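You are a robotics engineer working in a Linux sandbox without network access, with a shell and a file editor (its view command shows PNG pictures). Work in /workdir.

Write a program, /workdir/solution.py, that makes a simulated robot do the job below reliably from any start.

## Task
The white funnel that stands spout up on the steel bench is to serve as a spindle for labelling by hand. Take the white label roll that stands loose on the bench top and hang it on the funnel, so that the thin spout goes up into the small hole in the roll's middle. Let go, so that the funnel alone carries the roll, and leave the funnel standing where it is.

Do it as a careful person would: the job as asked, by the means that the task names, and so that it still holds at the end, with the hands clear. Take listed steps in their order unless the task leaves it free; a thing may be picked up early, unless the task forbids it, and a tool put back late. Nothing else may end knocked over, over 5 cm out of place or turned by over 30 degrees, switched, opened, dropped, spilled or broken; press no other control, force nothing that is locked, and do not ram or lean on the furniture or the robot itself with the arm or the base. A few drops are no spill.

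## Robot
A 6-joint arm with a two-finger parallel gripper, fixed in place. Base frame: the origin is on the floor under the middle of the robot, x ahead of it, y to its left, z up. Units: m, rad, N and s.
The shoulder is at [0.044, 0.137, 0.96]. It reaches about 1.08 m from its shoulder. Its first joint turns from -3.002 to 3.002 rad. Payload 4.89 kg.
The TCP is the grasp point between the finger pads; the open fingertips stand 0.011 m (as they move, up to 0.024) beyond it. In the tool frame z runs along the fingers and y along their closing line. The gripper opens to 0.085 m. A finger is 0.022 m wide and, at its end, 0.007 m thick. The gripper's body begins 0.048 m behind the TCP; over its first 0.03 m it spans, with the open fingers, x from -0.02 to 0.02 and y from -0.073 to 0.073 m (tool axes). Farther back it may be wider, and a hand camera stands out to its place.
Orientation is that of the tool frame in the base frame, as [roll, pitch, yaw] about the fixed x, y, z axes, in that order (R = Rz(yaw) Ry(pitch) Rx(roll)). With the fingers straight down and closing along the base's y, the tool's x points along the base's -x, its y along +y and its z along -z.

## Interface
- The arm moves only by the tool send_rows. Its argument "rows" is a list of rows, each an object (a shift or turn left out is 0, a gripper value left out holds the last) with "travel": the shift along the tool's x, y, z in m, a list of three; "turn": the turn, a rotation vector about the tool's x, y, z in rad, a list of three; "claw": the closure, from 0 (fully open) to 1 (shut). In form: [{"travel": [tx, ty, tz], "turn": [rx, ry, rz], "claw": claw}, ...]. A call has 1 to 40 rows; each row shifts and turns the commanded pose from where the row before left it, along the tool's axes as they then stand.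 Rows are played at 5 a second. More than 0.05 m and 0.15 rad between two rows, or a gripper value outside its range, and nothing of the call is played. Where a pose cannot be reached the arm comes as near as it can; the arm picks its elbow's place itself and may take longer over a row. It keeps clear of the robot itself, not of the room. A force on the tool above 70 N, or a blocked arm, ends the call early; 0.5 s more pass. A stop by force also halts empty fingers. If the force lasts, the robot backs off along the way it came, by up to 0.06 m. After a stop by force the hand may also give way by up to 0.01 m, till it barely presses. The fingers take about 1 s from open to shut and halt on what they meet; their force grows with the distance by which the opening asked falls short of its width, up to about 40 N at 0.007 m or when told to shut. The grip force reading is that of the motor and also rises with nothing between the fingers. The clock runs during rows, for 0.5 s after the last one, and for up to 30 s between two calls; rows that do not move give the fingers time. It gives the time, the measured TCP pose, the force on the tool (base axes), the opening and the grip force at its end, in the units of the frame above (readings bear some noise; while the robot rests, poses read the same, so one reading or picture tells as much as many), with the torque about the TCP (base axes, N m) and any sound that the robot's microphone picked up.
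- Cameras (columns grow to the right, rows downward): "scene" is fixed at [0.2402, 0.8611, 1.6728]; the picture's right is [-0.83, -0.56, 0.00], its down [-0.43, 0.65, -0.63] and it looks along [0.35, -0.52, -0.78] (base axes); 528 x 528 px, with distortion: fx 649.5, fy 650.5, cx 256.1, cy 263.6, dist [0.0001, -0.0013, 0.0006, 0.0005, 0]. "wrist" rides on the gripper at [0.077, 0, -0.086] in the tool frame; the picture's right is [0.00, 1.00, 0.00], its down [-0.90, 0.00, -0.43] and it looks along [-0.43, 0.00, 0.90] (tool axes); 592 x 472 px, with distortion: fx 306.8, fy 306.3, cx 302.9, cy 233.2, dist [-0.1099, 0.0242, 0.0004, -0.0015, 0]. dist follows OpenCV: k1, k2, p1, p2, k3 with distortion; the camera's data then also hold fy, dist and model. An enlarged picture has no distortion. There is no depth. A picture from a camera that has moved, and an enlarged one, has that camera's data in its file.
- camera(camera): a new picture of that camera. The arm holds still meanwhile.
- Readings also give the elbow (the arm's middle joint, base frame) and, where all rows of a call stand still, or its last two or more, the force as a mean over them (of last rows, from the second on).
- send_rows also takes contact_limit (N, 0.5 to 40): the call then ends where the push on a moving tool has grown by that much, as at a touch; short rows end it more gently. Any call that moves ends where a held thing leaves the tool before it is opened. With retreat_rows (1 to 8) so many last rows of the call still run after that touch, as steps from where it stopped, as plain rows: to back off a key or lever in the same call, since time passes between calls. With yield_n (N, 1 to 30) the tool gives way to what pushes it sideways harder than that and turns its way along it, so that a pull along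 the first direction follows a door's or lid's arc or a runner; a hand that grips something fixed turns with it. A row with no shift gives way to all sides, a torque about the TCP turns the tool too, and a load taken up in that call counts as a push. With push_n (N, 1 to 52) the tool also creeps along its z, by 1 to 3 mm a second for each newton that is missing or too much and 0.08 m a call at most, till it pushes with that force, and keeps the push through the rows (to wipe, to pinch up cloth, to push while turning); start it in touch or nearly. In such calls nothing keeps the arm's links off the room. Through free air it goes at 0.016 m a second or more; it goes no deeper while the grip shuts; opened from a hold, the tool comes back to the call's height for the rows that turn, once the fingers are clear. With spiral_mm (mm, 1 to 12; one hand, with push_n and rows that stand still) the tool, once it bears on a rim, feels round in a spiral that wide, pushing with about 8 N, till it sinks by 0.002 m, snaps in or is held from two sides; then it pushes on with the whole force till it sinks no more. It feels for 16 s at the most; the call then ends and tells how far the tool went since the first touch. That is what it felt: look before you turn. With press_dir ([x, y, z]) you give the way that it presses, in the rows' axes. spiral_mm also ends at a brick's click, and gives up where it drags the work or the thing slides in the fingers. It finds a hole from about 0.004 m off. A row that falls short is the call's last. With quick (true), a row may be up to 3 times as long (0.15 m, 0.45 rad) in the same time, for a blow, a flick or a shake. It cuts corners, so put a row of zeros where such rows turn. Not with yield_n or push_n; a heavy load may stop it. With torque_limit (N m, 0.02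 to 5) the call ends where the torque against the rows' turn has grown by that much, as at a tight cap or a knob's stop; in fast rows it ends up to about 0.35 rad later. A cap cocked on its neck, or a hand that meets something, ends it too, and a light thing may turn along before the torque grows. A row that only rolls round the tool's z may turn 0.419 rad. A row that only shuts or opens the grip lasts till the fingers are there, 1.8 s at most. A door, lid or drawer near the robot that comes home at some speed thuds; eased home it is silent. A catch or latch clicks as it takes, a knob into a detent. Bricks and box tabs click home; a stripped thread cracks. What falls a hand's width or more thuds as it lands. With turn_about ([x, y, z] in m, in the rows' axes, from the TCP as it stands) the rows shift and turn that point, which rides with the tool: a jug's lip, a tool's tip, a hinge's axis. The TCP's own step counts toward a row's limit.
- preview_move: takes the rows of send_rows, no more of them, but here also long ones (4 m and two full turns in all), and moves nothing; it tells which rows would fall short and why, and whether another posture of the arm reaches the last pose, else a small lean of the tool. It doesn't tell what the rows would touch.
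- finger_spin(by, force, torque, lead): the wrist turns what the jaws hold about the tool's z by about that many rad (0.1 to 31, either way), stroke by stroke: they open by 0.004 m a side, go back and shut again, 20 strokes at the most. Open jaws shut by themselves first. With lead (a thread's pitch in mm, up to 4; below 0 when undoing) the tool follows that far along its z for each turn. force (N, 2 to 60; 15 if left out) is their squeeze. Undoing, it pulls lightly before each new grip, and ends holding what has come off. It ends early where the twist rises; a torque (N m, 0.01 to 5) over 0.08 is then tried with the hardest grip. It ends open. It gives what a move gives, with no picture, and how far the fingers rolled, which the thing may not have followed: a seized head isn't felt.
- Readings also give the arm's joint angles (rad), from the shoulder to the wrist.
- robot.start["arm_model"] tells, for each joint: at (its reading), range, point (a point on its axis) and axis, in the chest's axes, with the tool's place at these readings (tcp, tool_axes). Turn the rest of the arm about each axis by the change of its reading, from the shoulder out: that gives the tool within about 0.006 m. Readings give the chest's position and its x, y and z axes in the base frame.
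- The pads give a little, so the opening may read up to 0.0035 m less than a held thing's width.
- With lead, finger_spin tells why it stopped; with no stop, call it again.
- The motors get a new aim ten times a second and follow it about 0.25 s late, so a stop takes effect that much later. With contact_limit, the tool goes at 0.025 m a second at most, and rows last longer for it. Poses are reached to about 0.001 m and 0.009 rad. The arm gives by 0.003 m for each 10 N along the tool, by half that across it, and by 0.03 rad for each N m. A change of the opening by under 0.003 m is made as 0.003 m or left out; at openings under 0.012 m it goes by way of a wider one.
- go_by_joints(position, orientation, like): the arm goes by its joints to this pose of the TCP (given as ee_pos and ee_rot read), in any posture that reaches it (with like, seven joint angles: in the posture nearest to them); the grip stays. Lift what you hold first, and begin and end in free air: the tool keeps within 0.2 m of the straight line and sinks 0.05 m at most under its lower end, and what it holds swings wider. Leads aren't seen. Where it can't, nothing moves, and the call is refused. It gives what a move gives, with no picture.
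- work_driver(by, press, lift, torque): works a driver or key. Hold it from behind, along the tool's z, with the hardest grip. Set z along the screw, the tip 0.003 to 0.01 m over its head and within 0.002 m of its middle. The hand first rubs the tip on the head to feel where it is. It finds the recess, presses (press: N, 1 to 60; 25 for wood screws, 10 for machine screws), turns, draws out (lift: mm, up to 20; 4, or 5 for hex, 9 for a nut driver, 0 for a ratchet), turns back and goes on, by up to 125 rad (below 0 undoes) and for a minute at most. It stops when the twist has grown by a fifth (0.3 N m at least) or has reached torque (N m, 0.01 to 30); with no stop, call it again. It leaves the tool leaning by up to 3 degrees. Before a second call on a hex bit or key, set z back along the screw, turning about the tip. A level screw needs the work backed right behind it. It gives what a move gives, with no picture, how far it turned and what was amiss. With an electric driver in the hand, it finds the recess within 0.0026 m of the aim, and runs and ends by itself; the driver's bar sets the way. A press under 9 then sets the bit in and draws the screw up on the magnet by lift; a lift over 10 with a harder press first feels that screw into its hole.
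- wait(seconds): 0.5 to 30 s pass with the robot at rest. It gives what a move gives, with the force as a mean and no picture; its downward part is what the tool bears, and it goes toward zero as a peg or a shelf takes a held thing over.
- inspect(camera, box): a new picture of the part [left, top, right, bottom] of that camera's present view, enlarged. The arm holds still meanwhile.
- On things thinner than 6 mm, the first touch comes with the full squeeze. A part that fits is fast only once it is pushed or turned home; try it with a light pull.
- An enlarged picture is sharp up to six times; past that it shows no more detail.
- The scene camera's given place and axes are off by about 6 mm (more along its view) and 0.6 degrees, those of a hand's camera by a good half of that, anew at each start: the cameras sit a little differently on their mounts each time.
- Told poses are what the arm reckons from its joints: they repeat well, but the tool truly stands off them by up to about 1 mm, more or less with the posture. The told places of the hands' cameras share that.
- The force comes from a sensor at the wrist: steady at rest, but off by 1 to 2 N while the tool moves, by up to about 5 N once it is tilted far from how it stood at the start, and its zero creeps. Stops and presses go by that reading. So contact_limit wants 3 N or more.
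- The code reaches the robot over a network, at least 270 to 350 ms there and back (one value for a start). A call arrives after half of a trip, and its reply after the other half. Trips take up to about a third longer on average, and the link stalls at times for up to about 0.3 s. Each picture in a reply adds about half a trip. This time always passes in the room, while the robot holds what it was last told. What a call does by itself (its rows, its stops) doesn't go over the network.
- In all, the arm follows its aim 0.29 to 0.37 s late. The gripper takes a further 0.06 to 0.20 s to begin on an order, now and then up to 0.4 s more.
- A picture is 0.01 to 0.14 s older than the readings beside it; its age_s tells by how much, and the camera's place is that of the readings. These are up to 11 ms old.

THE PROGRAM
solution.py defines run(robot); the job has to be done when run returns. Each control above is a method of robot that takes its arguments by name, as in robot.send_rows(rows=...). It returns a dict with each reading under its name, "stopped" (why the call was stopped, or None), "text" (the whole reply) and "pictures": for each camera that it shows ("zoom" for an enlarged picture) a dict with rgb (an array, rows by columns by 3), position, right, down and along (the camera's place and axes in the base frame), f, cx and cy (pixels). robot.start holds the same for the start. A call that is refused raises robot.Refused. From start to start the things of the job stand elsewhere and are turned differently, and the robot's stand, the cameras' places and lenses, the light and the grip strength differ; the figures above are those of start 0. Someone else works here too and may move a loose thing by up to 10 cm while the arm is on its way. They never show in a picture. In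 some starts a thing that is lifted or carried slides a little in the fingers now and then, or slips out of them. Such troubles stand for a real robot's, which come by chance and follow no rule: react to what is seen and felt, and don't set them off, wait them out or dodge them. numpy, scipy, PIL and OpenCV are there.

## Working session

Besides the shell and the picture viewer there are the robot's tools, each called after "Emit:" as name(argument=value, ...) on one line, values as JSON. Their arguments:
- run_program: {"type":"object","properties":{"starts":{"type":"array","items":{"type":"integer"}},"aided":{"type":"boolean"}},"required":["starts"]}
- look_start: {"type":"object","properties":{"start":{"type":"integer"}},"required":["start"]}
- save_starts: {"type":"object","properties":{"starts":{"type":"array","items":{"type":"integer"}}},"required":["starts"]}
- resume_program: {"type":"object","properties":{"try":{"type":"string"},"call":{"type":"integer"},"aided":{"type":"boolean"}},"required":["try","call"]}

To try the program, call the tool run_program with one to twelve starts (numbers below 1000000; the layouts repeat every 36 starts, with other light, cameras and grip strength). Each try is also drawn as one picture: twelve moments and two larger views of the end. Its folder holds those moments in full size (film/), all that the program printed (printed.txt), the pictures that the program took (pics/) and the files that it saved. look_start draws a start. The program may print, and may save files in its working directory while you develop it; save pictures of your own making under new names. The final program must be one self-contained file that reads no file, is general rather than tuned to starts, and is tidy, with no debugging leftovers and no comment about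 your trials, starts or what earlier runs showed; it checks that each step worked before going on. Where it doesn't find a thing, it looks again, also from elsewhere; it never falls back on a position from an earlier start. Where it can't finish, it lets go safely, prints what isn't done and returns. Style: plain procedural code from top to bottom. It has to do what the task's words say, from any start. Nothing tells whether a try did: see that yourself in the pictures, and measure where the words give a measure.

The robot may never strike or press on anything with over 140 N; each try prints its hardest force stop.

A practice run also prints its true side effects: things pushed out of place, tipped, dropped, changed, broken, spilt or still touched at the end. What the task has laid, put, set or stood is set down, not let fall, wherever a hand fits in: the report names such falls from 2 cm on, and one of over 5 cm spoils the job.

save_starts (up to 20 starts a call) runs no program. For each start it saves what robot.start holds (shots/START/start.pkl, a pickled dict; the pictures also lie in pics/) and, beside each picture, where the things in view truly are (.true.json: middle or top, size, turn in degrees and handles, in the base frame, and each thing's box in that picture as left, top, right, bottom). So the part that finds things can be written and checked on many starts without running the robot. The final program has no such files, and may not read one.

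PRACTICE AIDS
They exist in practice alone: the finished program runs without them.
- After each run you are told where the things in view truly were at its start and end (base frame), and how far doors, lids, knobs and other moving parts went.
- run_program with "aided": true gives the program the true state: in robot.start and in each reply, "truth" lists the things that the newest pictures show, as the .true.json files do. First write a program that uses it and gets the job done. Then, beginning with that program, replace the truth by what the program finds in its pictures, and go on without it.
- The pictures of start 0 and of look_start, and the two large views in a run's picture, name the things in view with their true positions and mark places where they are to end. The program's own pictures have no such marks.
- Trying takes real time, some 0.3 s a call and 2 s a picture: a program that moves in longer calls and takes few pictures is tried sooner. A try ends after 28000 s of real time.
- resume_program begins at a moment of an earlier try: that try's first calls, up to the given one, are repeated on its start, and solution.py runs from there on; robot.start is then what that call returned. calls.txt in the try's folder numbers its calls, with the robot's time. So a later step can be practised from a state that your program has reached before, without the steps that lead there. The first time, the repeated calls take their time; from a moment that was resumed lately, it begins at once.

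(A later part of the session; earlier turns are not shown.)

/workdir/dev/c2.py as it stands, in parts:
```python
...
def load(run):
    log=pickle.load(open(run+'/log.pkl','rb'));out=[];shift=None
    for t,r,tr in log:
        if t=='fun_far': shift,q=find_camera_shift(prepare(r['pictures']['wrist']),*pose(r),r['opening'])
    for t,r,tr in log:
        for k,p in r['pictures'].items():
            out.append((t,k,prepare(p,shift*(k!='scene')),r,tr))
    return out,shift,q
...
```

```bash
cd /workdir/dev && cat part2.py && cat wrap.py && cat build.sh
```

```text
# ---------------------------------------------------------------- the arm

def tool_pose(arm):
    return np.array(arm["reading"]["ee_pos"]), Rotation.from_euler("xyz", arm["reading"]["ee_rot"]).as_matrix()


def bearing(arm, point):
    return np.arctan2(point[1] - arm["base"][1], point[0] - arm["base"][0])


def at_height(point, z):
    return np.array([point[0], point[1], z])


def apart(a, b):
    return np.linalg.norm(a[:2] - b[:2])


def hand_axes(arm, tcp, swing, tilt):
    ahead = heading(bearing(arm, tcp) + swing)
    x, z = np.cos(tilt) * ahead + np.sin(tilt) * UP, np.sin(tilt) * ahead - np.cos(tilt) * UP
    return np.column_stack([x, np.cross(z, x), z])


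def attitude(arm):
    tcp, axes = tool_pose(arm)
    swing = (np.arctan2(axes[0, 1], -axes[1, 1]) - bearing(arm, tcp)) % (2 * np.pi)
    return swing, np.arctan2(axes[2, 0], -axes[2, 2])


def arm_chain(arm, joints):
    """The joints' points and axes, and the tool's place and axes, at these joint angles."""
    model = arm["model"]
    turn, offset = arm["chest axes"], arm["chest position"]
    points, axes = [], []
    for point, axis, angle in zip(np.array(model["point"]), np.array(model["axis"]), joints - model["at"]):
        points.append(turn @ point + offset)
        axes.append(turn @ axis)
        turn = turn @ Rotation.from_rotvec(axis * angle).as_matrix()
        offset = points[-1] - turn @ point
    return np.array(points), np.array(axes), turn @ model["tcp"] + offset, turn @ np.array(model["tool_axes"]).T


def joint_points(arm, tcp, swing, tilt):
    """Where the joints stand at this pose of the hand, or None if it can't be reached with a bent elbow."""
    wanted = hand_axes(arm, tcp, swing, tilt)
    low, high = np.array(arm["model"]["range"]).T
    low[3] = 0.2
    joints = np.array([bearing(arm, tcp) - 0.15, 0.6, 0, 1.3, 1.9 + abs(tilt), np.pi / 2, np.pi - 0.15 - swing])
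    for _ in range(30):
        points, axes, place, turn = arm_chain(arm, joints)
        error = np.r_[tcp - place, 0.3 * Rotation.from_matrix(wanted @ turn.T).as_rotvec()]
        if np.linalg.norm(error) < 0.0005:
            return points
        rates = np.c_[np.cross(axes, place - points), 0.3 * axes]
        step = np.linalg.solve(rates @ rates.T + 1e-4 * np.eye(7), rates @ error)
        joints = np.clip(joints + step / max(1, np.abs(step).max() / 0.4), low, high)
    return None


def reachable(arm, tcp, swing, tilt):
    return joint_points(arm, tcp, swing, tilt) is not None


def move(arm, target, swing=None, tilt=None, step=0.028, **limits):
    """Go straight to a place and attitude, easing in and out; True if nothing stopped the arm.

    Where a wide turn of the hand would fall out of reach, the way bows in toward the base."""
    place, axes = tool_pose(arm)
    first = np.r_[place, attitude(arm)]
    last = np.r_[target, first[3] if swing is None else swing, first[4] if tilt is None else tilt]
    turn = np.abs(last - first)[3:].sum() + abs(bearing(arm, target) - bearing(arm, place))

    def on_way(share, bow):
        state = first + share * (last - first)
        return state[:3] - bow * np.sin(np.pi * share) * heading(bearing(arm, state)), state[3], state[4]

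    bow = 0.0
    while turn > 0.6 and bow < 0.25 and not all(reachable(arm, *on_way(s, bow)) for s in (0.15, 0.3, 0.5, 0.7, 0.85)):
        bow += 0.04
    count = int(max((np.linalg.norm(target - place) + np.pi * bow) / step, turn / 0.09)) + 1
    rows = []
    for time in np.arange(1, count + 1) / count:
        next_place, next_swing, next_tilt = on_way(time * time * (3 - 2 * time), bow)
        next_axes = hand_axes(arm, next_place, next_swing, next_tilt)
        rows.append({"travel": (axes.T @ (next_place - place)).tolist(),
                     "turn": Rotation.from_matrix(axes.T @ next_axes).as_rotvec().tolist()})
        place, axes = next_place, next_axes
    for start in range(0, count, 40):
        arm["reading"] = arm["robot"].send_rows(rows=rows[start:start + 40], **limits)
        if arm["reading"]["stopped"]:
            return False
    return True


def rise(arm, z):
    """Go straight up to that height, or as near to it as the arm reaches."""
    tcp = tool_pose(arm)[0]
    while z > tcp[2] and not reachable(arm, at_height(tcp, z), *attitude(arm)):
        z -= 0.01
    return z < tcp[2] + 0.003 or move(arm, at_height(tcp, z), step=0.02)


def set_claw(arm, closure):
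    arm["reading"] = arm["robot"].send_rows(rows=[{"claw": closure}])


def holding(arm):
    return abs(arm["reading"]["opening"] - 2 * ROLL_R) < 0.007 and arm["reading"]["grasp_force"] > 5


def look(arm):
    """A picture of the hand camera, whose mount is measured whenever the open pads show better than before."""
    pic = arm["robot"].camera(camera="wrist")["pictures"]["wrist"]
    if arm["pads seen"] < 0.9 and arm["reading"]["opening"] > 0.083:
        shift, seen = find_camera_shift(prepare(pic), *tool_pose(arm), arm["reading"]["opening"])
        if seen > arm["pads seen"]:
            arm["camera shift"], arm["pads seen"] = shift, seen
    return prepare(pic, arm["camera shift"])


def look_at(arm, place):
    """Go to where the hand camera has a place on the bench in clear view, and take a picture."""
    rise(arm, TRAVEL_Z)
    distance = np.clip(apart(place, arm["base"]) - 0.15, 0.45, 0.88)
    stand = at_height(arm["base"] + distance * heading(bearing(arm, place)), TRAVEL_Z + 0.02)
    if np.linalg.norm(stand - tool_pose(arm)[0]) > 0.01 or not np.allclose(attitude(arm), (SWING, TILT), atol=0.05):
        move(arm, stand, SWING, TILT)
    return look(arm)


def places_to_look(arm, find, last_seen):
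    """Where a thing was last, where the scene camera has something like it, and then all along the bench."""
    if last_seen is not None:
        yield last_seen
    scene = prepare(arm["robot"].camera(camera="scene")["pictures"]["scene"])
    for score, values in find(scene, arm["base"], 1.2)[:3]:
        if score > 0.3:
            yield values
    if last_seen is not None:
        for side in (1, -1):
            yield last_seen[:2] + 0.17 * heading(bearing(arm, last_seen) + side * np.pi / 2)[:2]
    for angle in np.arange(10, 101, 18) * DEG:
        yield arm["base"] + 0.85 * heading(angle)


def locate(arm, find, last_seen):
    """Find a thing with the hand camera, from right in front of it; None if it shows nowhere."""
    for place in places_to_look(arm, find, last_seen):
        for _ in range(3):
            found = best(find(look_at(arm, place), place, 0.35))
            if found is None:
                break
            if apart(found, place) < 0.06:
                return found
            place = found
    return None


# ---------------------------------------------------------------- taking the roll

def room_by_funnel(arm, tcp, swing, tilt, funnel):
    """The least gap to the funnel while hand and wrist come straight down to this pose; -1 if out of reach."""
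    points = joint_points(arm, tcp, swing, tilt)
    if points is None or not reachable(arm, at_height(tcp, TRAVEL_Z - 0.02), swing, tilt):
        return -1.0
    hand = np.array([[0, side * y, z, r] for side in (1, -1) for y, z, r in
                     ((0.05, 0, 0.016), (0.055, -0.03, 0.02), (0.055, -0.06, 0.022))]
                    + [[0, 0, z, 0.045] for z in (-0.09, -0.14, -0.19, -0.24)] + [[0.077, 0, -0.09, 0.025]])
    wrist = np.linspace(points[4], 1.4 * points[5] - 0.4 * points[4], 5)
    centres = np.vstack([tcp + hand[:, :3] @ hand_axes(arm, tcp, swing, tilt).T, wrist])
    radii = np.r_[hand[:, 3], [0.05] * len(wrist)]
    heights = np.linspace(0, TIP_Z, 20)
    widths = np.interp(heights, [0, NECK_Z, TIP_Z], [RIM_R, NECK_R, TIP_R])
    beside = np.linalg.norm(centres[:, :2] - funnel, axis=1)[:, None] - widths
    above = centres[:, 2:] - BENCH_Z - heights
    return (np.hypot(np.maximum(beside, 0), np.maximum(above, 0)).min(axis=1) - radii).min()


def plan_grasp(arm, roll, funnel):
    """(TCP, swing, tilt) of a grasp that clears the funnel and lets the roll reach the spout, or None."""
    axis = unit(roll[3:])
    options = []
    if axis[2] > np.cos(25 * DEG):
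        hover = at_height(funnel, BENCH_Z + TIP_Z + HOVER + ROLL_H - GRIP_DEPTH) + 0.012 * heading(bearing(arm, funnel))
        tilts = [tilt for tilt in np.arange(TILT, STEEPEST_TILT, 4 * DEG) if reachable(arm, hover, SWING, tilt)]
        for swing in np.array([SWING / DEG, 25, 335, 45, 315, 65, 295, 90, 270]) * DEG:
            options += [(roll[:3] - GRIP_DEPTH * axis, swing, tilt) for tilt in tilts + [STEEPEST_TILT]]
    else:
        for end in (axis, -axis) if axis[2] < np.cos(70 * DEG) else (axis,):
            tcp = middle(roll) + (ROLL_H / 2 - GRIP_DEPTH) * end + 0.002 * UP
            swing = np.clip((np.arctan2(end[1], end[0]) - bearing(arm, tcp)) % (2 * np.pi), SWING, 340 * DEG)
            options.append((tcp, swing, STEEPEST_TILT - np.arccos(end[2])))
        options.sort(key=lambda option: abs(option[1] - np.pi))
    roomiest, most_room = None, -0.5
    for option in options:
        room = room_by_funnel(arm, *option, funnel)
        if room > 0.01:
            return option
        if room > most_room:
            roomiest, most_room = option, room
    return roomiest


def pick_up(arm, roll, grasp):
    """Come down over the roll, look again, and grip and lift it; True if it is in the hand then."""
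    tcp, swing, tilt = grasp
    if not (move(arm, at_height(tcp, TRAVEL_Z - 0.01), swing, tilt) and move(arm, tcp + 0.06 * UP)):
        return False
    seen = best(find_rolls(look(arm), roll, 0.06))
    if seen is None or apart(middle(seen), middle(roll)) > 0.02:
        return False
    tcp = tcp + middle(seen) - middle(roll)
    if apart(tcp, tool_pose(arm)[0]) > 0.003:
        move(arm, tcp + 0.055 * UP)
    move(arm, tcp, step=0.012, contact_limit=6)
    if np.linalg.norm(tool_pose(arm)[0] - tcp) > 0.008:
        return False
    set_claw(arm, 1.0)
    return holding(arm) and rise(arm, BENCH_Z + TIP_Z + HOVER + ROLL_H - GRIP_DEPTH + 0.005) and holding(arm)


# ---------------------------------------------------------------- hanging it on the spout

def foot_of(roll):
    return roll[:3] - ROLL_H * unit(roll[3:])


def look_at_held_roll(arm):
    """A picture, and the roll's pose in the fingers and in the tool's axes (None if it isn't seen there)."""
    pic = look(arm)
    tcp, axes = tool_pose(arm)
    roll = find_held_roll(pic, tcp, axes)
    if roll is None:
        arm["reading"] = arm["robot"].wait(seconds=0.5)
    else:
        arm["grip"] = axes.T @ (foot_of(roll) - tcp), axes.T @ unit(roll[3:])
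    return pic, roll


def bring_roll(arm, foot, swing=SWING, **options):
    """Bring the held roll's foot to a place, as upright as the reach allows; True if it got there."""
    offset, axis = arm["grip"]
    upright = np.arctan2(axis[0], -axis[2])
    for tilt in np.minimum(upright + np.arange(0, 9, 2) * DEG, STEEPEST_TILT + 10 * DEG):
        tcp = foot - hand_axes(arm, foot, swing, tilt) @ offset
        if reachable(arm, tcp, swing, tilt):
            return move(arm, tcp, swing, tilt, **options) and holding(arm)
    return False


def line_up(arm, funnel):
    """Bring the roll's bore over the spout. Returns whether it is there, and the funnel's place."""
    side_views = 0
    for _ in range(8):
        pic, roll = look_at_held_roll(arm)
        if roll is None:
            break
        sure = False
        if apart(foot_of(roll), funnel) > 0.015:
            hidden = disc_mask(pic, roll, ROLL_R + 0.002, [ROLL_H])[0]
            seen = best(find_funnels(dict(pic, free=pic["free"] * ~hidden), funnel, 0.15))
        else:
            seen = find_tip(pic, roll)
            sure = seen is not None or side_views > 1
            if not sure:
                seen = locate(arm, find_funnels, funnel)
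                if seen is None or not holding(arm):
                    break
        if seen is not None:
            side_views = side_views + 1 if apart(seen, funnel) < 0.006 else 1
            funnel = seen
        error = apart(foot_of(roll), funnel)
        lean = np.arccos(unit(roll[3:])[2])
        if sure and error < 0.002 and lean < 3 * DEG:
            return True, funnel
        if not bring_roll(arm, at_height(funnel, BENCH_Z + TIP_Z + HOVER), step=0.02):
            break
        if sure and error < 0.006:
            return True, funnel
    return False, funnel


def lower_onto_spout(arm):
    """Lower the roll till the cone bears it; True if it is seated with the spout in its bore."""
    for _ in range(3):
        tcp, axes = tool_pose(arm)
        way_down = (tcp + axes @ arm["grip"][0])[2] - (BENCH_Z + SEAT_Z - 0.006)
        move(arm, tcp - way_down * UP, step=0.012, contact_limit=3.5)
        if not holding(arm):
            return False
        pic, roll = look_at_held_roll(arm)
        tip = None if roll is None else find_tip(pic, roll)
        if tip is None:
            return False
        if foot_of(roll)[2] < BENCH_Z + SEAT_Z + 0.008:
            return True
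        if apart(tip, foot_of(roll)) > 0.004:
            return False
    return False


def hang(arm, funnel):
    """Carry the roll over the bench to the funnel and seat it. Returns whether it is seated, and the funnel's place."""
    tcp = tool_pose(arm)[0]
    beside = funnel + unit(tcp[:2] - funnel) * min(0.13, apart(tcp, funnel))
    if not bring_roll(arm, at_height(beside, BENCH_Z + TIP_Z + HOVER + 0.005)):
        return False, funnel
    for _ in range(3):
        lined_up, funnel = line_up(arm, funnel)
        if not lined_up:
            break
        top = tool_pose(arm)[0][2]
        if lower_onto_spout(arm):
            return True, funnel
        if not (holding(arm) and rise(arm, top + 0.005)):
            break
    return False, funnel


def set_down(arm, place, funnel):
    """Stand the held roll back on the bench, clear of the funnel."""
    place = funnel + unit(place[:2] - funnel) * max(0.14, apart(place, funnel))
    rise(arm, TRAVEL_Z)
    bring_roll(arm, at_height(place, BENCH_Z + TIP_Z + HOVER))
    if holding(arm):
        move(arm, at_height(tool_pose(arm)[0], BENCH_Z + 0.02), step=0.012, contact_limit=5)


def let_go(arm):
    """Open the fingers and draw them off, up and back."""
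    set_claw(arm, 0.0)
    tcp, axes = tool_pose(arm)
    if tcp[2] < TRAVEL_Z - 0.03:
        move(arm, tcp + 0.05 * UP - 0.02 * axes[:, 2], step=0.015)


# ---------------------------------------------------------------- the job

def run(robot):
    chest, chest_axes = np.array(robot.start["chest position"]), np.array(robot.start["chest axes"]).T
    model = robot.start["arm_model"]
    arm = {"robot": robot, "reading": robot.start, "model": model, "chest position": chest, "chest axes": chest_axes,
           "base": chest + chest_axes @ model["point"][0], "camera shift": np.zeros(3), "pads seen": 0.4}
    funnel = roll = None
    problem = "every attempt to take and seat the roll failed"
    for _ in range(ATTEMPTS):
        funnel = locate(arm, find_funnels, funnel)
        if funnel is None:
            problem = "no upright funnel was found"
            break
        roll = locate(arm, find_rolls, roll)
        if roll is None:
            problem = "the roll was not found on the bench"
            break
        grasp = plan_grasp(arm, roll, funnel)
        if grasp is None:
            problem = "the roll lies out of the hand's reach"
            break

        # Until a picture tells better, the roll is taken to sit in the fingers as planned.
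        axis = hand_axes(arm, *grasp).T @ unit(roll[3:])
        axis *= -np.sign(axis[2]) if abs(axis[0]) < 0.3 else np.sign(axis[0])
        arm["grip"] = (GRIP_DEPTH - ROLL_H) * axis, axis
        if not pick_up(arm, roll, grasp):
            print("The roll is not in the hand; looking for it again.")
            let_go(arm)
            continue

        seated, funnel = hang(arm, funnel)
        if not seated:
            print("The roll could not be seated; setting it down." if holding(arm) else "The roll slipped out.")
            if holding(arm):
                set_down(arm, roll, funnel)
        roll = tool_pose(arm)[0]
        let_go(arm)
        if apart(roll, funnel) < 0.06:
            for _ in range(2):
                if hangs_on_funnel(look_at(arm, funnel), funnel):
                    print("Done: the roll hangs on the funnel's spout and the hand is clear.")
                    return
                if not seated:
                    break
                move(arm, tool_pose(arm)[0] + 0.03 * UP)
    rise(arm, TRAVEL_Z)
    print(f"Not done: the roll is not seen to hang on the funnel; {problem}.")


# ======== development logging
import pickle as _pk
_L = []; _P = []
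def _wrap(name):
    f = globals()[name]
    def g(*a, **k):
        r = f(*a, **k)
        _L.append(f'   {name} -> {_fmt(r)}')
        return r
    globals()[name] = g
def _fmt(r):
    if isinstance(r, np.ndarray): return str(r.round(4).tolist())
    if isinstance(r, (tuple, list)): return '(' + ', '.join(_fmt(x) for x in r[:3]) + ')'
    if isinstance(r, float): return f'{r:.3f}'
    return str(r)
_best = best
def best(res):
    _L.append('   best ' + _fmt(res[:1]) + str([round(x[0], 2) for x in res[1:3]])); return _best(res)
for _n in ('find_camera_shift', 'plan_grasp', 'pick_up', 'line_up', 'lower_onto_spout', 'hangs_on_funnel'): _wrap(_n)
class _R:
    def __init__(s, r): s.r = r; s.start = r.start; s.Refused = r.Refused; s.last = r.start
    def __getattr__(s, n):
        def g(**k):
            r = getattr(s.r, n)(**k)
            tr = [(t['name'][0], t['centre'], t.get('tilt')) for t in r.get('truth', []) if t['name'] in ('label roll', 'funnel')]
            if 'ee_pos' in r:
                s.last = r
                _L.append(f"{r['time']} {n}{len(k.get('rows', []))} {r['ee_pos']} F{r['contact_force']} o{r['opening']} g{r['grasp_force']} {str(r['stopped'])[:50]} {tr}" + (' THUD' if 'thud' in r['text'] else ''))
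            else:
                _L.append(f"pic{len(_P)} {k} {tr}"); _P.append((k['camera'], r['pictures'][k['camera']], {a: b for a, b in s.last.items() if a != 'pictures'}, tr))
            return r
        return g
_run = run
def run(robot):
    try: _run(_R(robot))
    finally:
        open('lines.txt', 'w').write('\n'.join(_L) + '\n'); _pk.dump(_P, open('pics.pkl', 'wb'))
cd /workdir/dev; cat part1.py part2.py > main.py; cat main.py "$@" > ../solution.py; python -c "import main"
```

Emit:
run_program(starts=[0,1,7,14], aided=true)

```text
start 0: the program ran to its end; ended at 50 s after 23 calls; force stops 0; side effects: none; picture: runs/007_start0/film.png
truly, at the start (base frame, m): label roll middle [0.517, 0.67, 0.929], turned -68.0 degrees; funnel middle [0.643, 0.46, 0.962], turned 66.0 degrees
truly, at the end (base frame, m): label roll middle [0.639, 0.451, 0.997], turned -86.0 degrees; funnel middle [0.644, 0.46, 0.962], turned 66.0 degrees
truly, parts that move: thermometer key slides from 0 (shut) to 2 (open) mm: -0 at the start, -0 to -0 on the way, -0 at the end; print key slides from 0 (shut) to 2 (open) mm: -0 at the start, -0 to -0 on the way, -0 at the end; top bench drawer unit drawer slides from 0 (shut) to 635 (open) mm: 0 at the start, 0 to 0 on the way, 0 at the end; feed key slides from 0 (shut) to 2 (open) mm: -0 at the start, -0 to -0 on the way, -0 at the end; printer switch turns from -24 (shut) to 24 (open) degrees: -24 at the start, -24 to -24 on the way, -24 at the end; shop scale tare button slides from 0 (shut) to 2 (open) mm: -0 at the start, -0 to -0 on the way, -0 at the end
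Done: the roll hangs on the funnel's spout and the hand is clear.

start 1: the program ran to its end; ended at 78 s after 35 calls; force stops 0; side effects: none; picture: runs/007_start1/film.png
truly, at the start (base frame, m): label roll middle [0.54, 0.63, 0.929], turned 46.0 degrees; funnel middle [0.863, 0.315, 0.962], turned -169.0 degrees
truly, at the end (base frame, m): label roll middle [0.874, 0.318, 0.997], turned 14.0 degrees; funnel middle [0.865, 0.317, 0.962], turned -170.0 degrees; probe thermometer middle [0.873, 0.561, 0.909], turned -45.0 degrees; thermometer key middle [0.809, 0.625, 0.919], slid to -0.0 (shut 0.0, open 0.002); empty pint tub middle [1.089, 0.467, 0.937], turned -45.0 degrees
truly, parts that move: thermometer key slides from 0 (shut) to 2 (open) mm: -0 at the start, -0 to -0 on the way, -0 at the end; shop scale tare button slides from 0 (shut) to 2 (open) mm: -0 at the start, -0 to -0 on the way, -0 at the end; print key slides from 0 (shut) to 2 (open) mm: -0 at the start, -0 to -0 on the way, -0 at the end; top bench drawer unit drawer slides from 0 (shut) to 635 (open) mm: 0 at the start, 0 to 0 on the way, 0 at the end; printer switch turns from -24 (shut) to 24 (open) degrees: -24 at the start, -24 to -24 on the way, -24 at the end; feed key slides from 0 (shut) to 2 (open) mm: -0 at the start, -0 to -0 on the way, -0 at the end
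The roll is not in the hand; looking for it again.
Done: the roll hangs on the funnel's spout and the hand is clear.

start 7: the program ran to its end; ended at 48 s after 23 calls; force stops 0; side effects: none; picture: runs/007_start7/film.png
truly, at the start (base frame, m): label roll middle [0.312, 0.957, 0.929], turned -144.0 degrees; funnel middle [0.496, 0.944, 0.962], turned -12.0 degrees
truly, at the end (base frame, m): label roll middle [0.487, 0.947, 0.997], turned -153.0 degrees; funnel middle [0.496, 0.944, 0.962], turned -12.0 degrees; empty pint tub middle [0.49, 1.1, 0.937], turned 0.0 degrees; used tasting cup middle [0.635, 1.1, 0.935], turned 0.0 degrees; probe thermometer middle [0.27, 1.119, 0.909], turned 0.0 degrees; thermometer key middle [0.18, 1.119, 0.919], slid to -0.0 (shut 0.0, open 0.002)
truly, parts that move: thermometer key slides from 0 (shut) to 2 (open) mm: -0 at the start, -0 to -0 on the way, -0 at the end; printer switch turns from -24 (shut) to 24 (open) degrees: -24 at the start, -24 to -24 on the way, -24 at the end; feed key slides from 0 (shut) to 2 (open) mm: -0 at the start, -0 to -0 on the way, -0 at the end; print key slides from 0 (shut) to 2 (open) mm: -0 at the start, -0 to -0 on the way, -0 at the end; printer cover turns from 0 (shut) to 100 (open) degrees: -0 at the start, -0 to -0 on the way, -0 at the end; shop scale tare button slides from 0 (shut) to 2 (open) mm: -0 at the start, -0 to -0 on the way, -0 at the end
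Done: the roll hangs on the funnel's spout and the hand is clear.

start 14: the program ran to its end; ended at 81 s after 39 calls; force stops 0; side effects: none; picture: runs/007_start14/film.png
truly, at the start (base frame, m): label roll middle [0.095, 0.896, 0.929], turned -119.0 degrees; funnel middle [0.478, 0.879, 0.962], turned -153.0 degrees
truly, at the end (base frame, m): label roll middle [0.487, 0.884, 0.997], turned -132.0 degrees; funnel middle [0.478, 0.88, 0.962], turned -153.0 degrees; empty pint tub middle [0.49, 1.05, 0.937], turned 0.0 degrees; used tasting cup middle [0.635, 1.05, 0.935], turned 0.0 degrees; probe thermometer middle [0.224, 1.03, 0.909], turned 0.0 degrees; thermometer key middle [0.134, 1.03, 0.919], slid to -0.0 (shut 0.0, open 0.002)
truly, parts that move: thermometer key slides from 0 (shut) to 2 (open) mm: -0 at the start, -0 to -0 on the way, -0 at the end; printer switch turns from -24 (shut) to 24 (open) degrees: -24 at the start, -24 to -24 on the way, -24 at the end; feed key slides from 0 (shut) to 2 (open) mm: -0 at the start, -0 to -0 on the way, -0 at the end; print key slides from 0 (shut) to 2 (open) mm: -0 at the start, -0 to -0 on the way, -0 at the end
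The roll slipped out.
Done: the roll hangs on the funnel's spout and the hand is clear.
```

```bash
cd /workdir/runs && cut -c1-230 007_start1/lines.txt; echo; cut -c1-230 007_start14/lines.txt
```

```text
pic0 {'camera': 'scene'} [('l', [0.54, 0.63, 0.929], 0), ('f', [0.863, 0.315, 0.962], 0)]
10.9 send_rows38 [0.7364, 0.2627, 1.1096] F[-0.1, 1.2, -0.4] o0.0853 g0.0 None [('l', [0.54, 0.63, 0.929], 0), ('f', [0.863, 0.315, 0.962], 0)]
pic1 {'camera': 'wrist'} [('l', [0.54, 0.63, 0.929], 0), ('f', [0.863, 0.315, 0.962], 0)]
   find_camera_shift -> ([-0.0005, -0.0037, 0.0017], 0.938)
   best ((0.759, [0.874, 0.3179]))[0.32, 0.23]
pic2 {'camera': 'scene'} [('l', [0.54, 0.63, 0.929], 0), ('f', [0.863, 0.315, 0.962], 0)]
18.5 send_rows14 [0.4551, 0.512, 1.1107] F[0.1, 0.6, 0.3] o0.0853 g0.0 None [('l', [0.54, 0.63, 0.929], 0), ('f', [0.863, 0.315, 0.962], 0)]
pic3 {'camera': 'wrist'} [('l', [0.54, 0.63, 0.929], 0), ('f', [0.863, 0.315, 0.962], 0)]
   best ((0.946, [0.5384, 0.6302, 0.958, -0.0, 0.0, 1.0]))[0.94, 0.31]
   plan_grasp -> ([0.5384, 0.6302, 0.936], 0.140, 0.733)
21.5 send_rows6 [0.5382, 0.6302, 1.0799] F[-0.1, 0.7, 0.2] o0.0853 g0.0 None [('l', [0.54, 0.63, 0.929], 0), ('f', [0.863, 0.315, 0.962], 0)]
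23.0 send_rows3 [0.5383, 0.6312, 0.9962] F[-0.2, 0.5, 0.5] o0.0853 g0.1 None [('l', [0.54, 0.63, 0.929], 0), ('f', [0.863, 0.315, 0.962], 0)]
pic4 {'camera': 'wrist'} [('l', [0.54, 0.63, 0.929], 0), ('f', [0.863, 0.315, 0.962], 0)]
   best ((0.960, [0.5393, 0.6301, 0.9581, 0.0002, -0.0, 1.0]))[0.09, 0.07]
27.1 send_rows6 [0.5388, 0.63, 0.9362] F[-0.2, 1.0, 0.2] o0.0853 g0.1 None [('l', [0.54, 0.63, 0.929], 0), ('f', [0.863, 0.315, 0.962], 0)]
29.2 send_rows1 [0.5388, 0.63, 0.9365] F[-0.2, 1.1, 1.1] o0.072 g34.8 None [('l', [0.539, 0.63, 0.929], 0), ('f', [0.863, 0.315, 0.962], 0)]
31.4 send_rows8 [0.5388, 0.6292, 1.0763] F[0.0, 0.6, -0.3] o0.0612 g0.0 stopped in row 8: the held thing left the tool; th [('l', [0.537, 0.634, 0.929], 0), ('f', [0.863, 0.315, 0.962], 0)]
   pick_up -> False
33.9 send_rows1 [0.5389, 0.6294, 1.0765] F[-0.2, 0.6, -0.3] o0.0853 g0.1 None [('l', [0.537, 0.634, 0.929], 0), ('f', [0.863, 0.315, 0.962], 0)]
35.1 send_rows1 [0.539, 0.6294, 1.0898] F[-0.4, 0.8, -0.4] o0.0853 g0.1 None [('l', [0.537, 0.634, 0.929], 0), ('f', [0.863, 0.315, 0.962], 0)]
39.0 send_rows15 [0.7342, 0.2623, 1.1107] F[0.3, 1.3, -0.3] o0.0853 g0.1 None [('l', [0.537, 0.634, 0.929], 0), ('f', [0.863, 0.315, 0.962], 0)]
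pic5 {'camera': 'wrist'} [('l', [0.537, 0.634, 0.929], 0), ('f', [0.863, 0.315, 0.962], 0)]
   best ((0.751, [0.874, 0.318]))[0.32, 0.24]
44.9 send_rows14 [0.4469, 0.5117, 1.1086] F[0.1, 0.3, 0.1] o0.0853 g0.0 None [('l', [0.537, 0.634, 0.929], 0), ('f', [0.863, 0.315, 0.962], 0)]
pic6 {'camera': 'wrist'} [('l', [0.537, 0.634, 0.929], 0), ('f', [0.863, 0.315, 0.962], 0)]
   best ((0.943, [0.5358, 0.6343, 0.958, 0.0, 0.0, 1.0]))[0.37, 0.24]
   plan_grasp -> ([0.5358, 0.6343, 0.936], 0.140, 0.733)
47.9 send_rows6 [0.5361, 0.634, 1.0801] F[-0.4, 0.6, 0.6] o0.0853 g0.0 None [('l', [0.537, 0.634, 0.929], 0), ('f', [0.863, 0.315, 0.962], 0)]
49.6 send_rows4 [0.5361, 0.6339, 0.9961] F[-0.1, 0.7, 0.7] o0.0853 g0.0 None [('l', [0.537, 0.634, 0.929], 0), ('f', [0.863, 0.315, 0.962], 0)]
pic7 {'camera': 'wrist'} [('l', [0.537, 0.634, 0.929], 0), ('f', [0.863, 0.315, 0.962], 0)]
   best ((0.961, [0.537, 0.6344, 0.9581, 0.0002, -0.0001, 1.0]))[0.12, 0.12]
53.6 send_rows6 [0.5365, 0.6346, 0.9365] F[0.2, 0.3, 0.3] o0.0853 g0.0 None [('l', [0.537, 0.634, 0.929], 0), ('f', [0.863, 0.315, 0.962], 0)]
55.6 send_rows1 [0.5365, 0.6344, 0.9367] F[0.3, 1.3, 0.7] o0.072 g35.5 None [('l', [0.537, 0.635, 0.929], 0), ('f', [0.863, 0.315, 0.962], 0)]
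58.2 send_rows8 [0.537, 0.6351, 1.0791] F[-0.1, 0.5, -1.8] o0.072 g35.1 None [('l', [0.537, 0.635, 1.072], 0), ('f', [0.863, 0.315, 0.962], 0)]
   pick_up -> True
61.5 send_rows12 [0.7801, 0.4072, 1.0796] F[0.0, 1.0, -1.8] o0.072 g35.3 None [('l', [0.78, 0.407, 1.072], 0), ('f', [0.863, 0.315, 0.962], 0)]
pic8 {'camera': 'wrist'} [('l', [0.78, 0.408, 1.072], 0), ('f', [0.863, 0.315, 0.962], 0)]
   best ((0.953, [0.7803, 0.4076, 1.1011, 0.0048, -0.0002, 0.9773]))[0.95, 0.95]
   best ((0.283, [0.8786, 0.3106]))[0.28, 0.2]
64.9 send_rows7 [0.8742, 0.3179, 1.0745] F[0.2, 1.5, -2.0] o0.072 g35.1 None [('l', [0.874, 0.318, 1.067], 1), ('f', [0.863, 0.315, 0.962], 0)]
pic9 {'camera': 'wrist'} [('l', [0.874, 0.318, 1.067], 1), ('f', [0.863, 0.315, 0.962], 0)]
   best ((0.953, [0.8745, 0.318, 1.0967, 0.0125, -0.0089, 0.9904]))[0.95, 0.95]
   best ((0.948, [0.8725, 0.3172]))[0.72, 0.72]
   line_up -> (True, [0.8725, 0.3172])
69.7 send_rows7 [0.8739, 0.3183, 1.0046] F[0.6, 1.3, -0.2] o0.072 g35.1 stopped in row 7: the force on the tool changed by [('l', [0.874, 0.318, 0.997], 0), ('f', [0.865, 0.317, 0.962], 0)]
pic10 {'camera': 'wrist'} [('l', [0.874, 0.318, 0.997], 0), ('f', [0.865, 0.317, 0.962], 0)]
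   best ((0.904, [0.8744, 0.3183, 1.0264, -0.0017, -0.0044, 0.9984]))[0.9, 0.9]
   best ((0.992, [0.8742, 0.3182]))[0.73, 0.69]
   lower_onto_spout -> True
72.0 send_rows1 [0.8739, 0.3183, 1.0046] F[0.3, 1.3, -0.1] o0.0853 g0.1 None [('l', [0.874, 0.318, 0.997], 0), ('f', [0.865, 0.317, 0.962], 0)]
73.9 send_rows5 [0.862, 0.3115, 1.0695] F[0.1, 1.3, -1.1] o0.0853 g0.1 None [('l', [0.874, 0.318, 0.997], 0), ('f', [0.865, 0.317, 0.962], 0)]
75.2 send_rows2 [0.862, 0.3111, 1.0901] F[0.5, 0.9, -0.6] o0.0853 g0.0 None [('l', [0.874, 0.318, 0.997], 0), ('f', [0.865, 0.317, 0.962], 0)]
77.1 send_rows5 [0.7328, 0.2633, 1.1092] F[0.8, 1.4, -0.1] o0.0853 g0.0 None [('l', [0.874, 0.318, 0.997], 0), ('f', [0.865, 0.317, 0.962], 0)]
pic11 {'camera': 'wrist'} [('l', [0.874, 0.318, 0.997], 0), ('f', [0.865, 0.317, 0.962], 0)]
   best ((0.955, [0.8712, 0.3177, 1.0295, -0.0098, -0.0082, 0.9999]))[0.95, 0.95]
   best ((0.833, [0.872, 0.3181]))[0.83, 0.78]
   hangs_on_funnel -> True

pic0 {'camera': 'scene'} [('l', [0.095, 0.896, 0.929], 0), ('f', [0.478, 0.879, 0.962], 0)]
8.9 send_rows30 [0.4517, 0.7494, 1.1093] F[-0.1, -0.5, 0.2] o0.0852 g0.2 None [('l', [0.095, 0.896, 0.929], 0), ('f', [0.478, 0.879, 0.962], 0)]
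pic1 {'camera': 'wrist'} [('l', [0.095, 0.896, 0.929], 0), ('f', [0.478, 0.879, 0.962], 0)]
   find_camera_shift -> ([-0.0008, 0.0021, 0.0056], 0.953)
   best ((0.796, [0.4857, 0.8851]))[0.79, 0.32]
pic2 {'camera': 'scene'} [('l', [0.095, 0.896, 0.929], 0), ('f', [0.478, 0.879, 0.962], 0)]
16.7 send_rows13 [0.1054, 0.7446, 1.1115] F[0.8, 0.3, -0.2] o0.0852 g0.0 None [('l', [0.095, 0.896, 0.929], 0), ('f', [0.478, 0.879, 0.962], 0)]
pic3 {'camera': 'wrist'} [('l', [0.095, 0.896, 0.929], 0), ('f', [0.478, 0.879, 0.962], 0)]
   best ((0.912, [0.0933, 0.8939, 0.958, 0.0, 0.0001, 1.0]))[0.89, 0.2]
   plan_grasp -> ([0.0933, 0.8939, 0.936], 0.140, 0.733)
19.7 send_rows6 [0.0931, 0.8935, 1.0786] F[1.3, 0.1, -1.1] o0.0852 g0.1 None [('l', [0.095, 0.896, 0.929], 0), ('f', [0.478, 0.879, 0.962], 0)]
21.4 send_rows3 [0.094, 0.8942, 0.9969] F[1.4, -0.3, -0.1] o0.0852 g0.0 None [('l', [0.095, 0.896, 0.929], 0), ('f', [0.478, 0.879, 0.962], 0)]
pic4 {'camera': 'wrist'} [('l', [0.095, 0.896, 0.929], 0), ('f', [0.478, 0.879, 0.962], 0)]
   best ((0.916, [0.0954, 0.8951, 0.9581, -0.0002, 0.0001, 1.0]))[0.18, 0.17]
25.4 send_rows6 [0.095, 0.8945, 0.9356] F[-0.3, 0.0, -0.8] o0.0852 g0.1 None [('l', [0.095, 0.896, 0.929], 0), ('f', [0.478, 0.879, 0.962], 0)]
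27.7 send_rows1 [0.095, 0.8944, 0.9358] F[0.2, -0.8, -0.4] o0.0716 g34.5 None [('l', [0.094, 0.896, 0.929], 0), ('f', [0.478, 0.879, 0.962], 0)]
30.3 send_rows8 [0.0957, 0.895, 1.0799] F[0.4, -0.3, -3.3] o0.0712 g32.6 None [('l', [0.095, 0.896, 1.073], 0), ('f', [0.478, 0.879, 0.962], 0)]
   pick_up -> True
32.9 send_rows10 [0.2778, 0.8904, 1.0797] F[0.8, -0.2, 0.1] o0.0 g11.2 stopped in row 7: the held thing left the tool; th [('l', [0.188, 0.894, 0.929], 0), ('f', [0.478, 0.879, 0.962], 0)] THUD
35.4 send_rows1 [0.2778, 0.8904, 1.0795] F[0.7, -0.3, -0.6] o0.0852 g0.2 None [('l', [0.188, 0.894, 0.929], 0), ('f', [0.478, 0.879, 0.962], 0)]
36.6 send_rows1 [0.2777, 0.8904, 1.0896] F[1.4, 0.2, -0.3] o0.0852 g0.0 None [('l', [0.188, 0.894, 0.929], 0), ('f', [0.478, 0.879, 0.962], 0)]
39.2 send_rows8 [0.4203, 0.7498, 1.111] F[0.2, -0.7, 0.2] o0.0852 g0.0 None [('l', [0.188, 0.894, 0.929], 0), ('f', [0.478, 0.879, 0.962], 0)]
pic5 {'camera': 'wrist'} [('l', [0.188, 0.894, 0.929], 0), ('f', [0.478, 0.879, 0.962], 0)]
   best ((0.782, [0.486, 0.8849]))[0.36, 0.33]
43.8 send_rows7 [0.2421, 0.7447, 1.1106] F[1.1, 0.2, 0.4] o0.0852 g0.1 None [('l', [0.188, 0.894, 0.929], 0), ('f', [0.478, 0.879, 0.962], 0)]
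pic6 {'camera': 'wrist'} [('l', [0.188, 0.894, 0.929], 0), ('f', [0.478, 0.879, 0.962], 0)]
   best ((0.919, [0.1866, 0.892, 0.958, 0.0, 0.0, 1.0]))[0.82, 0.21]
46.3 send_rows3 [0.1654, 0.743, 1.1092] F[1.0, -0.3, -0.3] o0.0852 g0.1 None [('l', [0.188, 0.894, 0.929], 0), ('f', [0.478, 0.879, 0.962], 0)]
pic7 {'camera': 'wrist'} [('l', [0.188, 0.894, 0.929], 0), ('f', [0.478, 0.879, 0.962], 0)]
   best ((0.913, [0.1864, 0.8922, 0.958, 0.0, 0.0001, 1.0]))[0.91, 0.91]
   plan_grasp -> ([0.1864, 0.8922, 0.936], 0.140, 0.733)
49.5 send_rows6 [0.1859, 0.892, 1.0798] F[1.9, -0.9, 0.0] o0.0852 g0.0 None [('l', [0.188, 0.894, 0.929], 0), ('f', [0.478, 0.879, 0.962], 0)]
51.1 send_rows3 [0.187, 0.8927, 0.9971] F[0.4, 0.5, 0.1] o0.0852 g0.1 None [('l', [0.188, 0.894, 0.929], 0), ('f', [0.478, 0.879, 0.962], 0)]
pic8 {'camera': 'wrist'} [('l', [0.188, 0.894, 0.929], 0), ('f', [0.478, 0.879, 0.962], 0)]
   best ((0.903, [0.1887, 0.8934, 0.9581, -0.0002, 0.0001, 1.0]))[0.16, 0.12]
55.2 send_rows6 [0.188, 0.8933, 0.936] F[1.8, -0.8, 0.3] o0.0852 g0.0 None [('l', [0.188, 0.894, 0.929], 0), ('f', [0.478, 0.879, 0.962], 0)]
57.7 send_rows1 [0.188, 0.8933, 0.9357] F[1.6, -1.2, 0.7] o0.0708 g35.0 None [('l', [0.188, 0.894, 0.929], 0), ('f', [0.478, 0.879, 0.962], 0)]
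60.3 send_rows8 [0.1889, 0.8933, 1.0798] F[0.7, -1.5, -2.1] o0.0708 g34.3 None [('l', [0.189, 0.894, 1.073], 0), ('f', [0.478, 0.879, 0.962], 0)]
   pick_up -> True
62.5 send_rows6 [0.3561, 0.8886, 1.0798] F[0.6, -0.4, -2.1] o0.0708 g34.0 None [('l', [0.356, 0.89, 1.073], 1), ('f', [0.478, 0.879, 0.962], 0)]
pic9 {'camera': 'wrist'} [('l', [0.356, 0.89, 1.073], 1), ('f', [0.478, 0.879, 0.962], 0)]
   best ((0.936, [0.3567, 0.8889, 1.1031, 0.0157, 0.0053, 0.9916]))[0.94, 0.94]
   best ((0.358, [0.4861, 0.8841]))[0.29, 0.16]
66.0 send_rows7 [0.4862, 0.8843, 1.0741] F[0.6, 0.0, -1.3] o0.0704 g32.6 None [('l', [0.487, 0.886, 1.067], 1), ('f', [0.478, 0.879, 0.962], 0)]
pic10 {'camera': 'wrist'} [('l', [0.486, 0.886, 1.067], 1), ('f', [0.478, 0.879, 0.962], 0)]
   best ((0.938, [0.4865, 0.8843, 1.0967, -0.0003, -0.0149, 0.9986]))[0.93, 0.93]
   best ((0.971, [0.487, 0.883]))[0.65, 0.64]
67.9 send_rows1 [0.4869, 0.8831, 1.0737] F[1.1, -0.3, -0.7] o0.0704 g32.9 None [('l', [0.487, 0.884, 1.067], 1), ('f', [0.478, 0.879, 0.962], 0)]
   line_up -> (True, [0.487, 0.883])
72.1 send_rows7 [0.4868, 0.8828, 1.0039] F[1.1, 1.1, 0.2] o0.0704 g32.7 stopped in row 7: the force on the tool changed by [('l', [0.487, 0.884, 0.997], 0), ('f', [0.478, 0.88, 0.962], 0)]
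pic11 {'camera': 'wrist'} [('l', [0.487, 0.884, 0.997], 0), ('f', [0.478, 0.88, 0.962], 0)]
   best ((0.899, [0.4876, 0.8833, 1.0268, 0.0059, -0.0033, 0.9997]))[0.89, 0.89]
   best ((0.980, [0.4876, 0.8834]))[0.59, 0.59]
   lower_onto_spout -> True
74.5 send_rows1 [0.4868, 0.8828, 1.0039] F[0.9, 0.2, -0.2] o0.0852 g0.1 None [('l', [0.487, 0.884, 0.997], 0), ('f', [0.478, 0.88, 0.962], 0)]
76.5 send_rows5 [0.4828, 0.8702, 1.0693] F[0.3, -0.5, -1.2] o0.0852 g0.0 None [('l', [0.487, 0.884, 0.997], 0), ('f', [0.478, 0.88, 0.962], 0)]
77.9 send_rows2 [0.483, 0.8702, 1.0896] F[0.5, -0.2, 0.3] o0.0852 g0.0 None [('l', [0.487, 0.884, 0.997], 0), ('f', [0.478, 0.88, 0.962], 0)]
79.9 send_rows5 [0.4218, 0.7484, 1.1098] F[0.7, -0.1, -0.3] o0.0852 g0.1 None [('l', [0.487, 0.884, 0.997], 0), ('f', [0.478, 0.88, 0.962], 0)]
pic12 {'camera': 'wrist'} [('l', [0.487, 0.884, 0.997], 0), ('f', [0.478, 0.88, 0.962], 0)]
   best ((0.943, [0.4846, 0.8815, 1.0288, 0.0049, -0.0071, 0.9999]))[0.94, 0.94]
   best ((0.932, [0.4854, 0.8833]))[0.82, 0.72]
   hangs_on_funnel -> True
```

View /workdir/runs/007_start14/film.png

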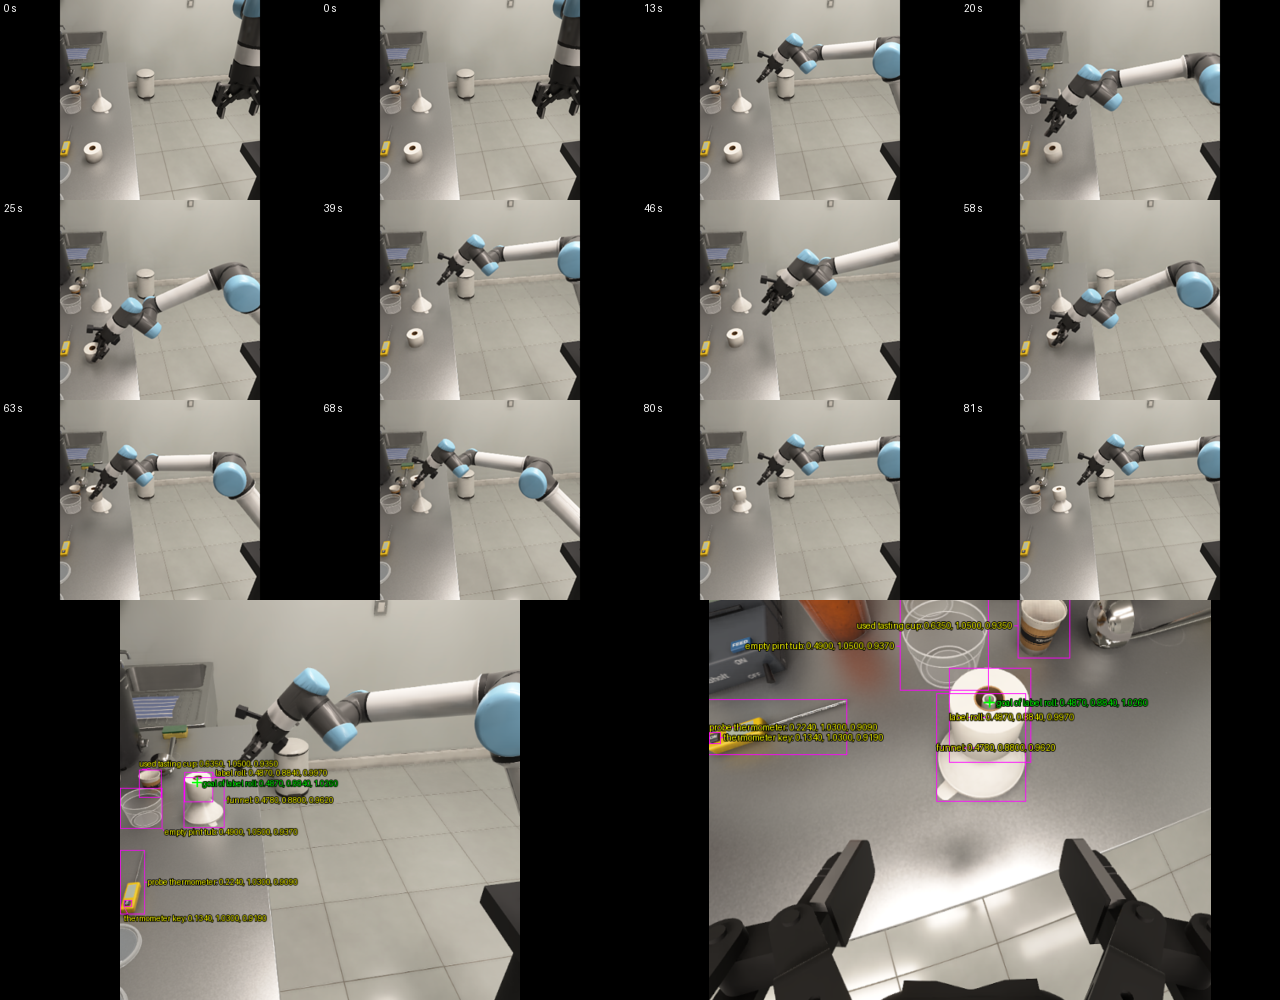

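```bash
cd /workdir/dev && cat c2.py; python -c "
import pickle,numpy as np,cv2
ims=[]
for r,i in (('007_start1',8),('007_start14',9)):
    P=pickle.load(open(f'../runs/{r}/pics.pkl','rb')); ims.append(P[i][1]['rgb'])
cv2.imwrite('v.png',np.hstack(ims)[...,::-1])
"; cut -c1-200 ../runs/007_start7/lines.txt | tail -32
```

```text
import pickle,glob,json,os,time
from main import *
import main
from PIL import Image
def funnel_true(f):
    a=np.radians(f['yaw']);return np.array(f['centre'][:2]+[.9])-.01*np.array([np.cos(a),np.sin(a),0])
def pose(r): return np.array(r['ee_pos']),Rotation.from_euler('xyz',r['ee_rot']).as_matrix()
def load(run):
    log=pickle.load(open(run+'/log.pkl','rb'));out=[];shift=None
    for t,r,tr in log:
        if t=='fun_far': shift,q=find_camera_shift(prepare(r['pictures']['wrist']),*pose(r),r['opening'])
    for t,r,tr in log:
        for k,p in r['pictures'].items():
            out.append((t,k,prepare(p,shift*(k!='scene')),r,tr))
    return out,shift,q
def draw(pic,outline,k=4,pad=15):
    px,n,sh,sg=outline_pixels(pic,outline);px=px[0][sh[0]]
    lo=np.maximum(px.min(0).astype(int)-pad,0);hi=px.max(0).astype(int)+pad
    im=cv2.resize(np.ascontiguousarray(pic['rgb'][lo[1]:hi[1],lo[0]:hi[0]]),None,fx=k,fy=k,interpolation=cv2.INTER_CUBIC)
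    for p in px: cv2.circle(im,tuple(np.round((p-lo+.5)*k-.5).astype(int)),1,(255,0,0),-1)
    return im
def sheet(ims,W=4,size=450,name='../m.png'):
    im=Image.new('RGB',(W*size,((len(ims)+W-1)//W)*size))
    for i,a in enumerate(ims):
        a=Image.fromarray(a);k=size/max(a.size);a=a.resize((int(a.width*k),int(a.height*k)),Image.BICUBIC);im.paste(a,((i%W)*size,(i//W)*size))
    im.save(name)
LAST=[]
_b=main.best
def b(res):
    LAST.append(round(res[0][0],2) if res else 0);return _b(res)
main.best=b
   best ((0.929, [0.3117, 0.956, 0.958, 0.0, 0.0, 1.0]))[0.42, 0.21]
   plan_grasp -> ([0.3117, 0.956, 0.936], 0.140, 0.942)
18.5 send_rows5 [0.3112, 0.9568, 1.0799] F[-0.7, 0.0, 0.4] o0.0851 g0.1 None [('l', [0.312, 0.957, 0.929], 0), ('f', [0.496, 0.944, 0.962], 0)]
20.1 send_rows3 [0.3122, 0.956, 0.996] F[-0.9, 0.6, 0.4] o0.0851 g0.1 None [('l', [0.312, 0.957, 0.929], 0), ('f', [0.496, 0.944, 0.962], 0)]
pic4 {'camera': 'wrist'} [('l', [0.312, 0.957, 0.929], 0), ('f', [0.496, 0.944, 0.962], 0)]
   best ((0.871, [0.3123, 0.9571, 0.958, -0.0, -0.0001, 1.0]))[0.11, 0.02]
24.2 send_rows5 [0.3123, 0.957, 0.936] F[-1.4, 0.8, 0.1] o0.0851 g0.2 None [('l', [0.312, 0.957, 0.929], 0), ('f', [0.496, 0.944, 0.962], 0)]
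26.5 send_rows1 [0.3123, 0.957, 0.9361] F[-0.8, 0.1, 1.0] o0.0707 g28.7 None [('l', [0.313, 0.957, 0.929], 0), ('f', [0.496, 0.944, 0.962], 0)]
29.2 send_rows8 [0.3126, 0.9564, 1.0799] F[-1.0, 0.9, -1.9] o0.0707 g28.2 None [('l', [0.313, 0.956, 1.073], 0), ('f', [0.496, 0.944, 0.962], 0)]
   pick_up -> True
30.7 send_rows2 [0.3565, 0.9539, 1.0795] F[-1.3, 0.5, -1.5] o0.0707 g28.4 None [('l', [0.357, 0.954, 1.072], 1), ('f', [0.496, 0.944, 0.962], 0)]
pic5 {'camera': 'wrist'} [('l', [0.357, 0.954, 1.073], 1), ('f', [0.496, 0.944, 0.962], 0)]
   best ((0.917, [0.3567, 0.9534, 1.1025, 0.0009, -0.0129, 0.9803]))[0.92, 0.92]
   best ((0.203, [0.4867, 0.9458]))[0.18, 0.18]
34.4 send_rows7 [0.4866, 0.9469, 1.0745] F[-1.9, 0.4, -2.2] o0.0707 g28.5 None [('l', [0.487, 0.947, 1.067], 0), ('f', [0.496, 0.944, 0.962], 0)]
pic6 {'camera': 'wrist'} [('l', [0.487, 0.947, 1.067], 0), ('f', [0.496, 0.944, 0.962], 0)]
   best ((0.938, [0.4871, 0.9468, 1.0962, 0.0098, -0.0029, 0.9801]))[0.94, 0.94]
   best ((0.815, [0.4862, 0.9462]))[0.5, 0.49]
   line_up -> (True, [0.4862, 0.9462])
39.4 send_rows7 [0.4866, 0.9474, 1.0051] F[-0.8, 1.0, -0.3] o0.0707 g28.5 stopped in row 7: the force on the tool changed by [('l', [0.487, 0.947, 0.998], 0), ('f', [0.496, 0.944, 0.962], 0)]
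pic7 {'camera': 'wrist'} [('l', [0.487, 0.947, 0.998], 0), ('f', [0.496, 0.944, 0.962], 0)]
   best ((0.913, [0.4874, 0.9471, 1.0271, 0.0106, 0.0035, 0.9975]))[0.91, 0.91]
   best ((0.977, [0.4868, 0.946]))[0.75, 0.66]
   lower_onto_spout -> True
41.9 send_rows1 [0.4866, 0.9474, 1.0051] F[-1.2, 0.5, -0.6] o0.0851 g0.1 None [('l', [0.487, 0.947, 0.997], 2), ('f', [0.496, 0.944, 0.962], 0)]
43.9 send_rows5 [0.4815, 0.9322, 1.0669] F[-1.7, 0.1, -0.2] o0.0851 g0.0 None [('l', [0.487, 0.947, 0.997], 2), ('f', [0.496, 0.944, 0.962], 0)]
45.4 send_rows2 [0.4816, 0.932, 1.0906] F[-0.8, -0.2, -0.8] o0.0851 g0.0 None [('l', [0.487, 0.947, 0.997], 2), ('f', [0.496, 0.944, 0.962], 0)]
47.7 send_rows6 [0.4216, 0.8022, 1.1097] F[-0.3, 0.9, -0.8] o0.0851 g0.0 None [('l', [0.487, 0.947, 0.997], 2), ('f', [0.496, 0.944, 0.962], 0)]
pic8 {'camera': 'wrist'} [('l', [0.487, 0.947, 0.997], 2), ('f', [0.496, 0.944, 0.962], 0)]
   best ((0.939, [0.4861, 0.9451, 1.0286, 0.0159, 0.0193, 0.9993]))[0.94, 0.94]
   best ((0.856, [0.4854, 0.945]))[0.74, 0.7]
   hangs_on_funnel -> True
```

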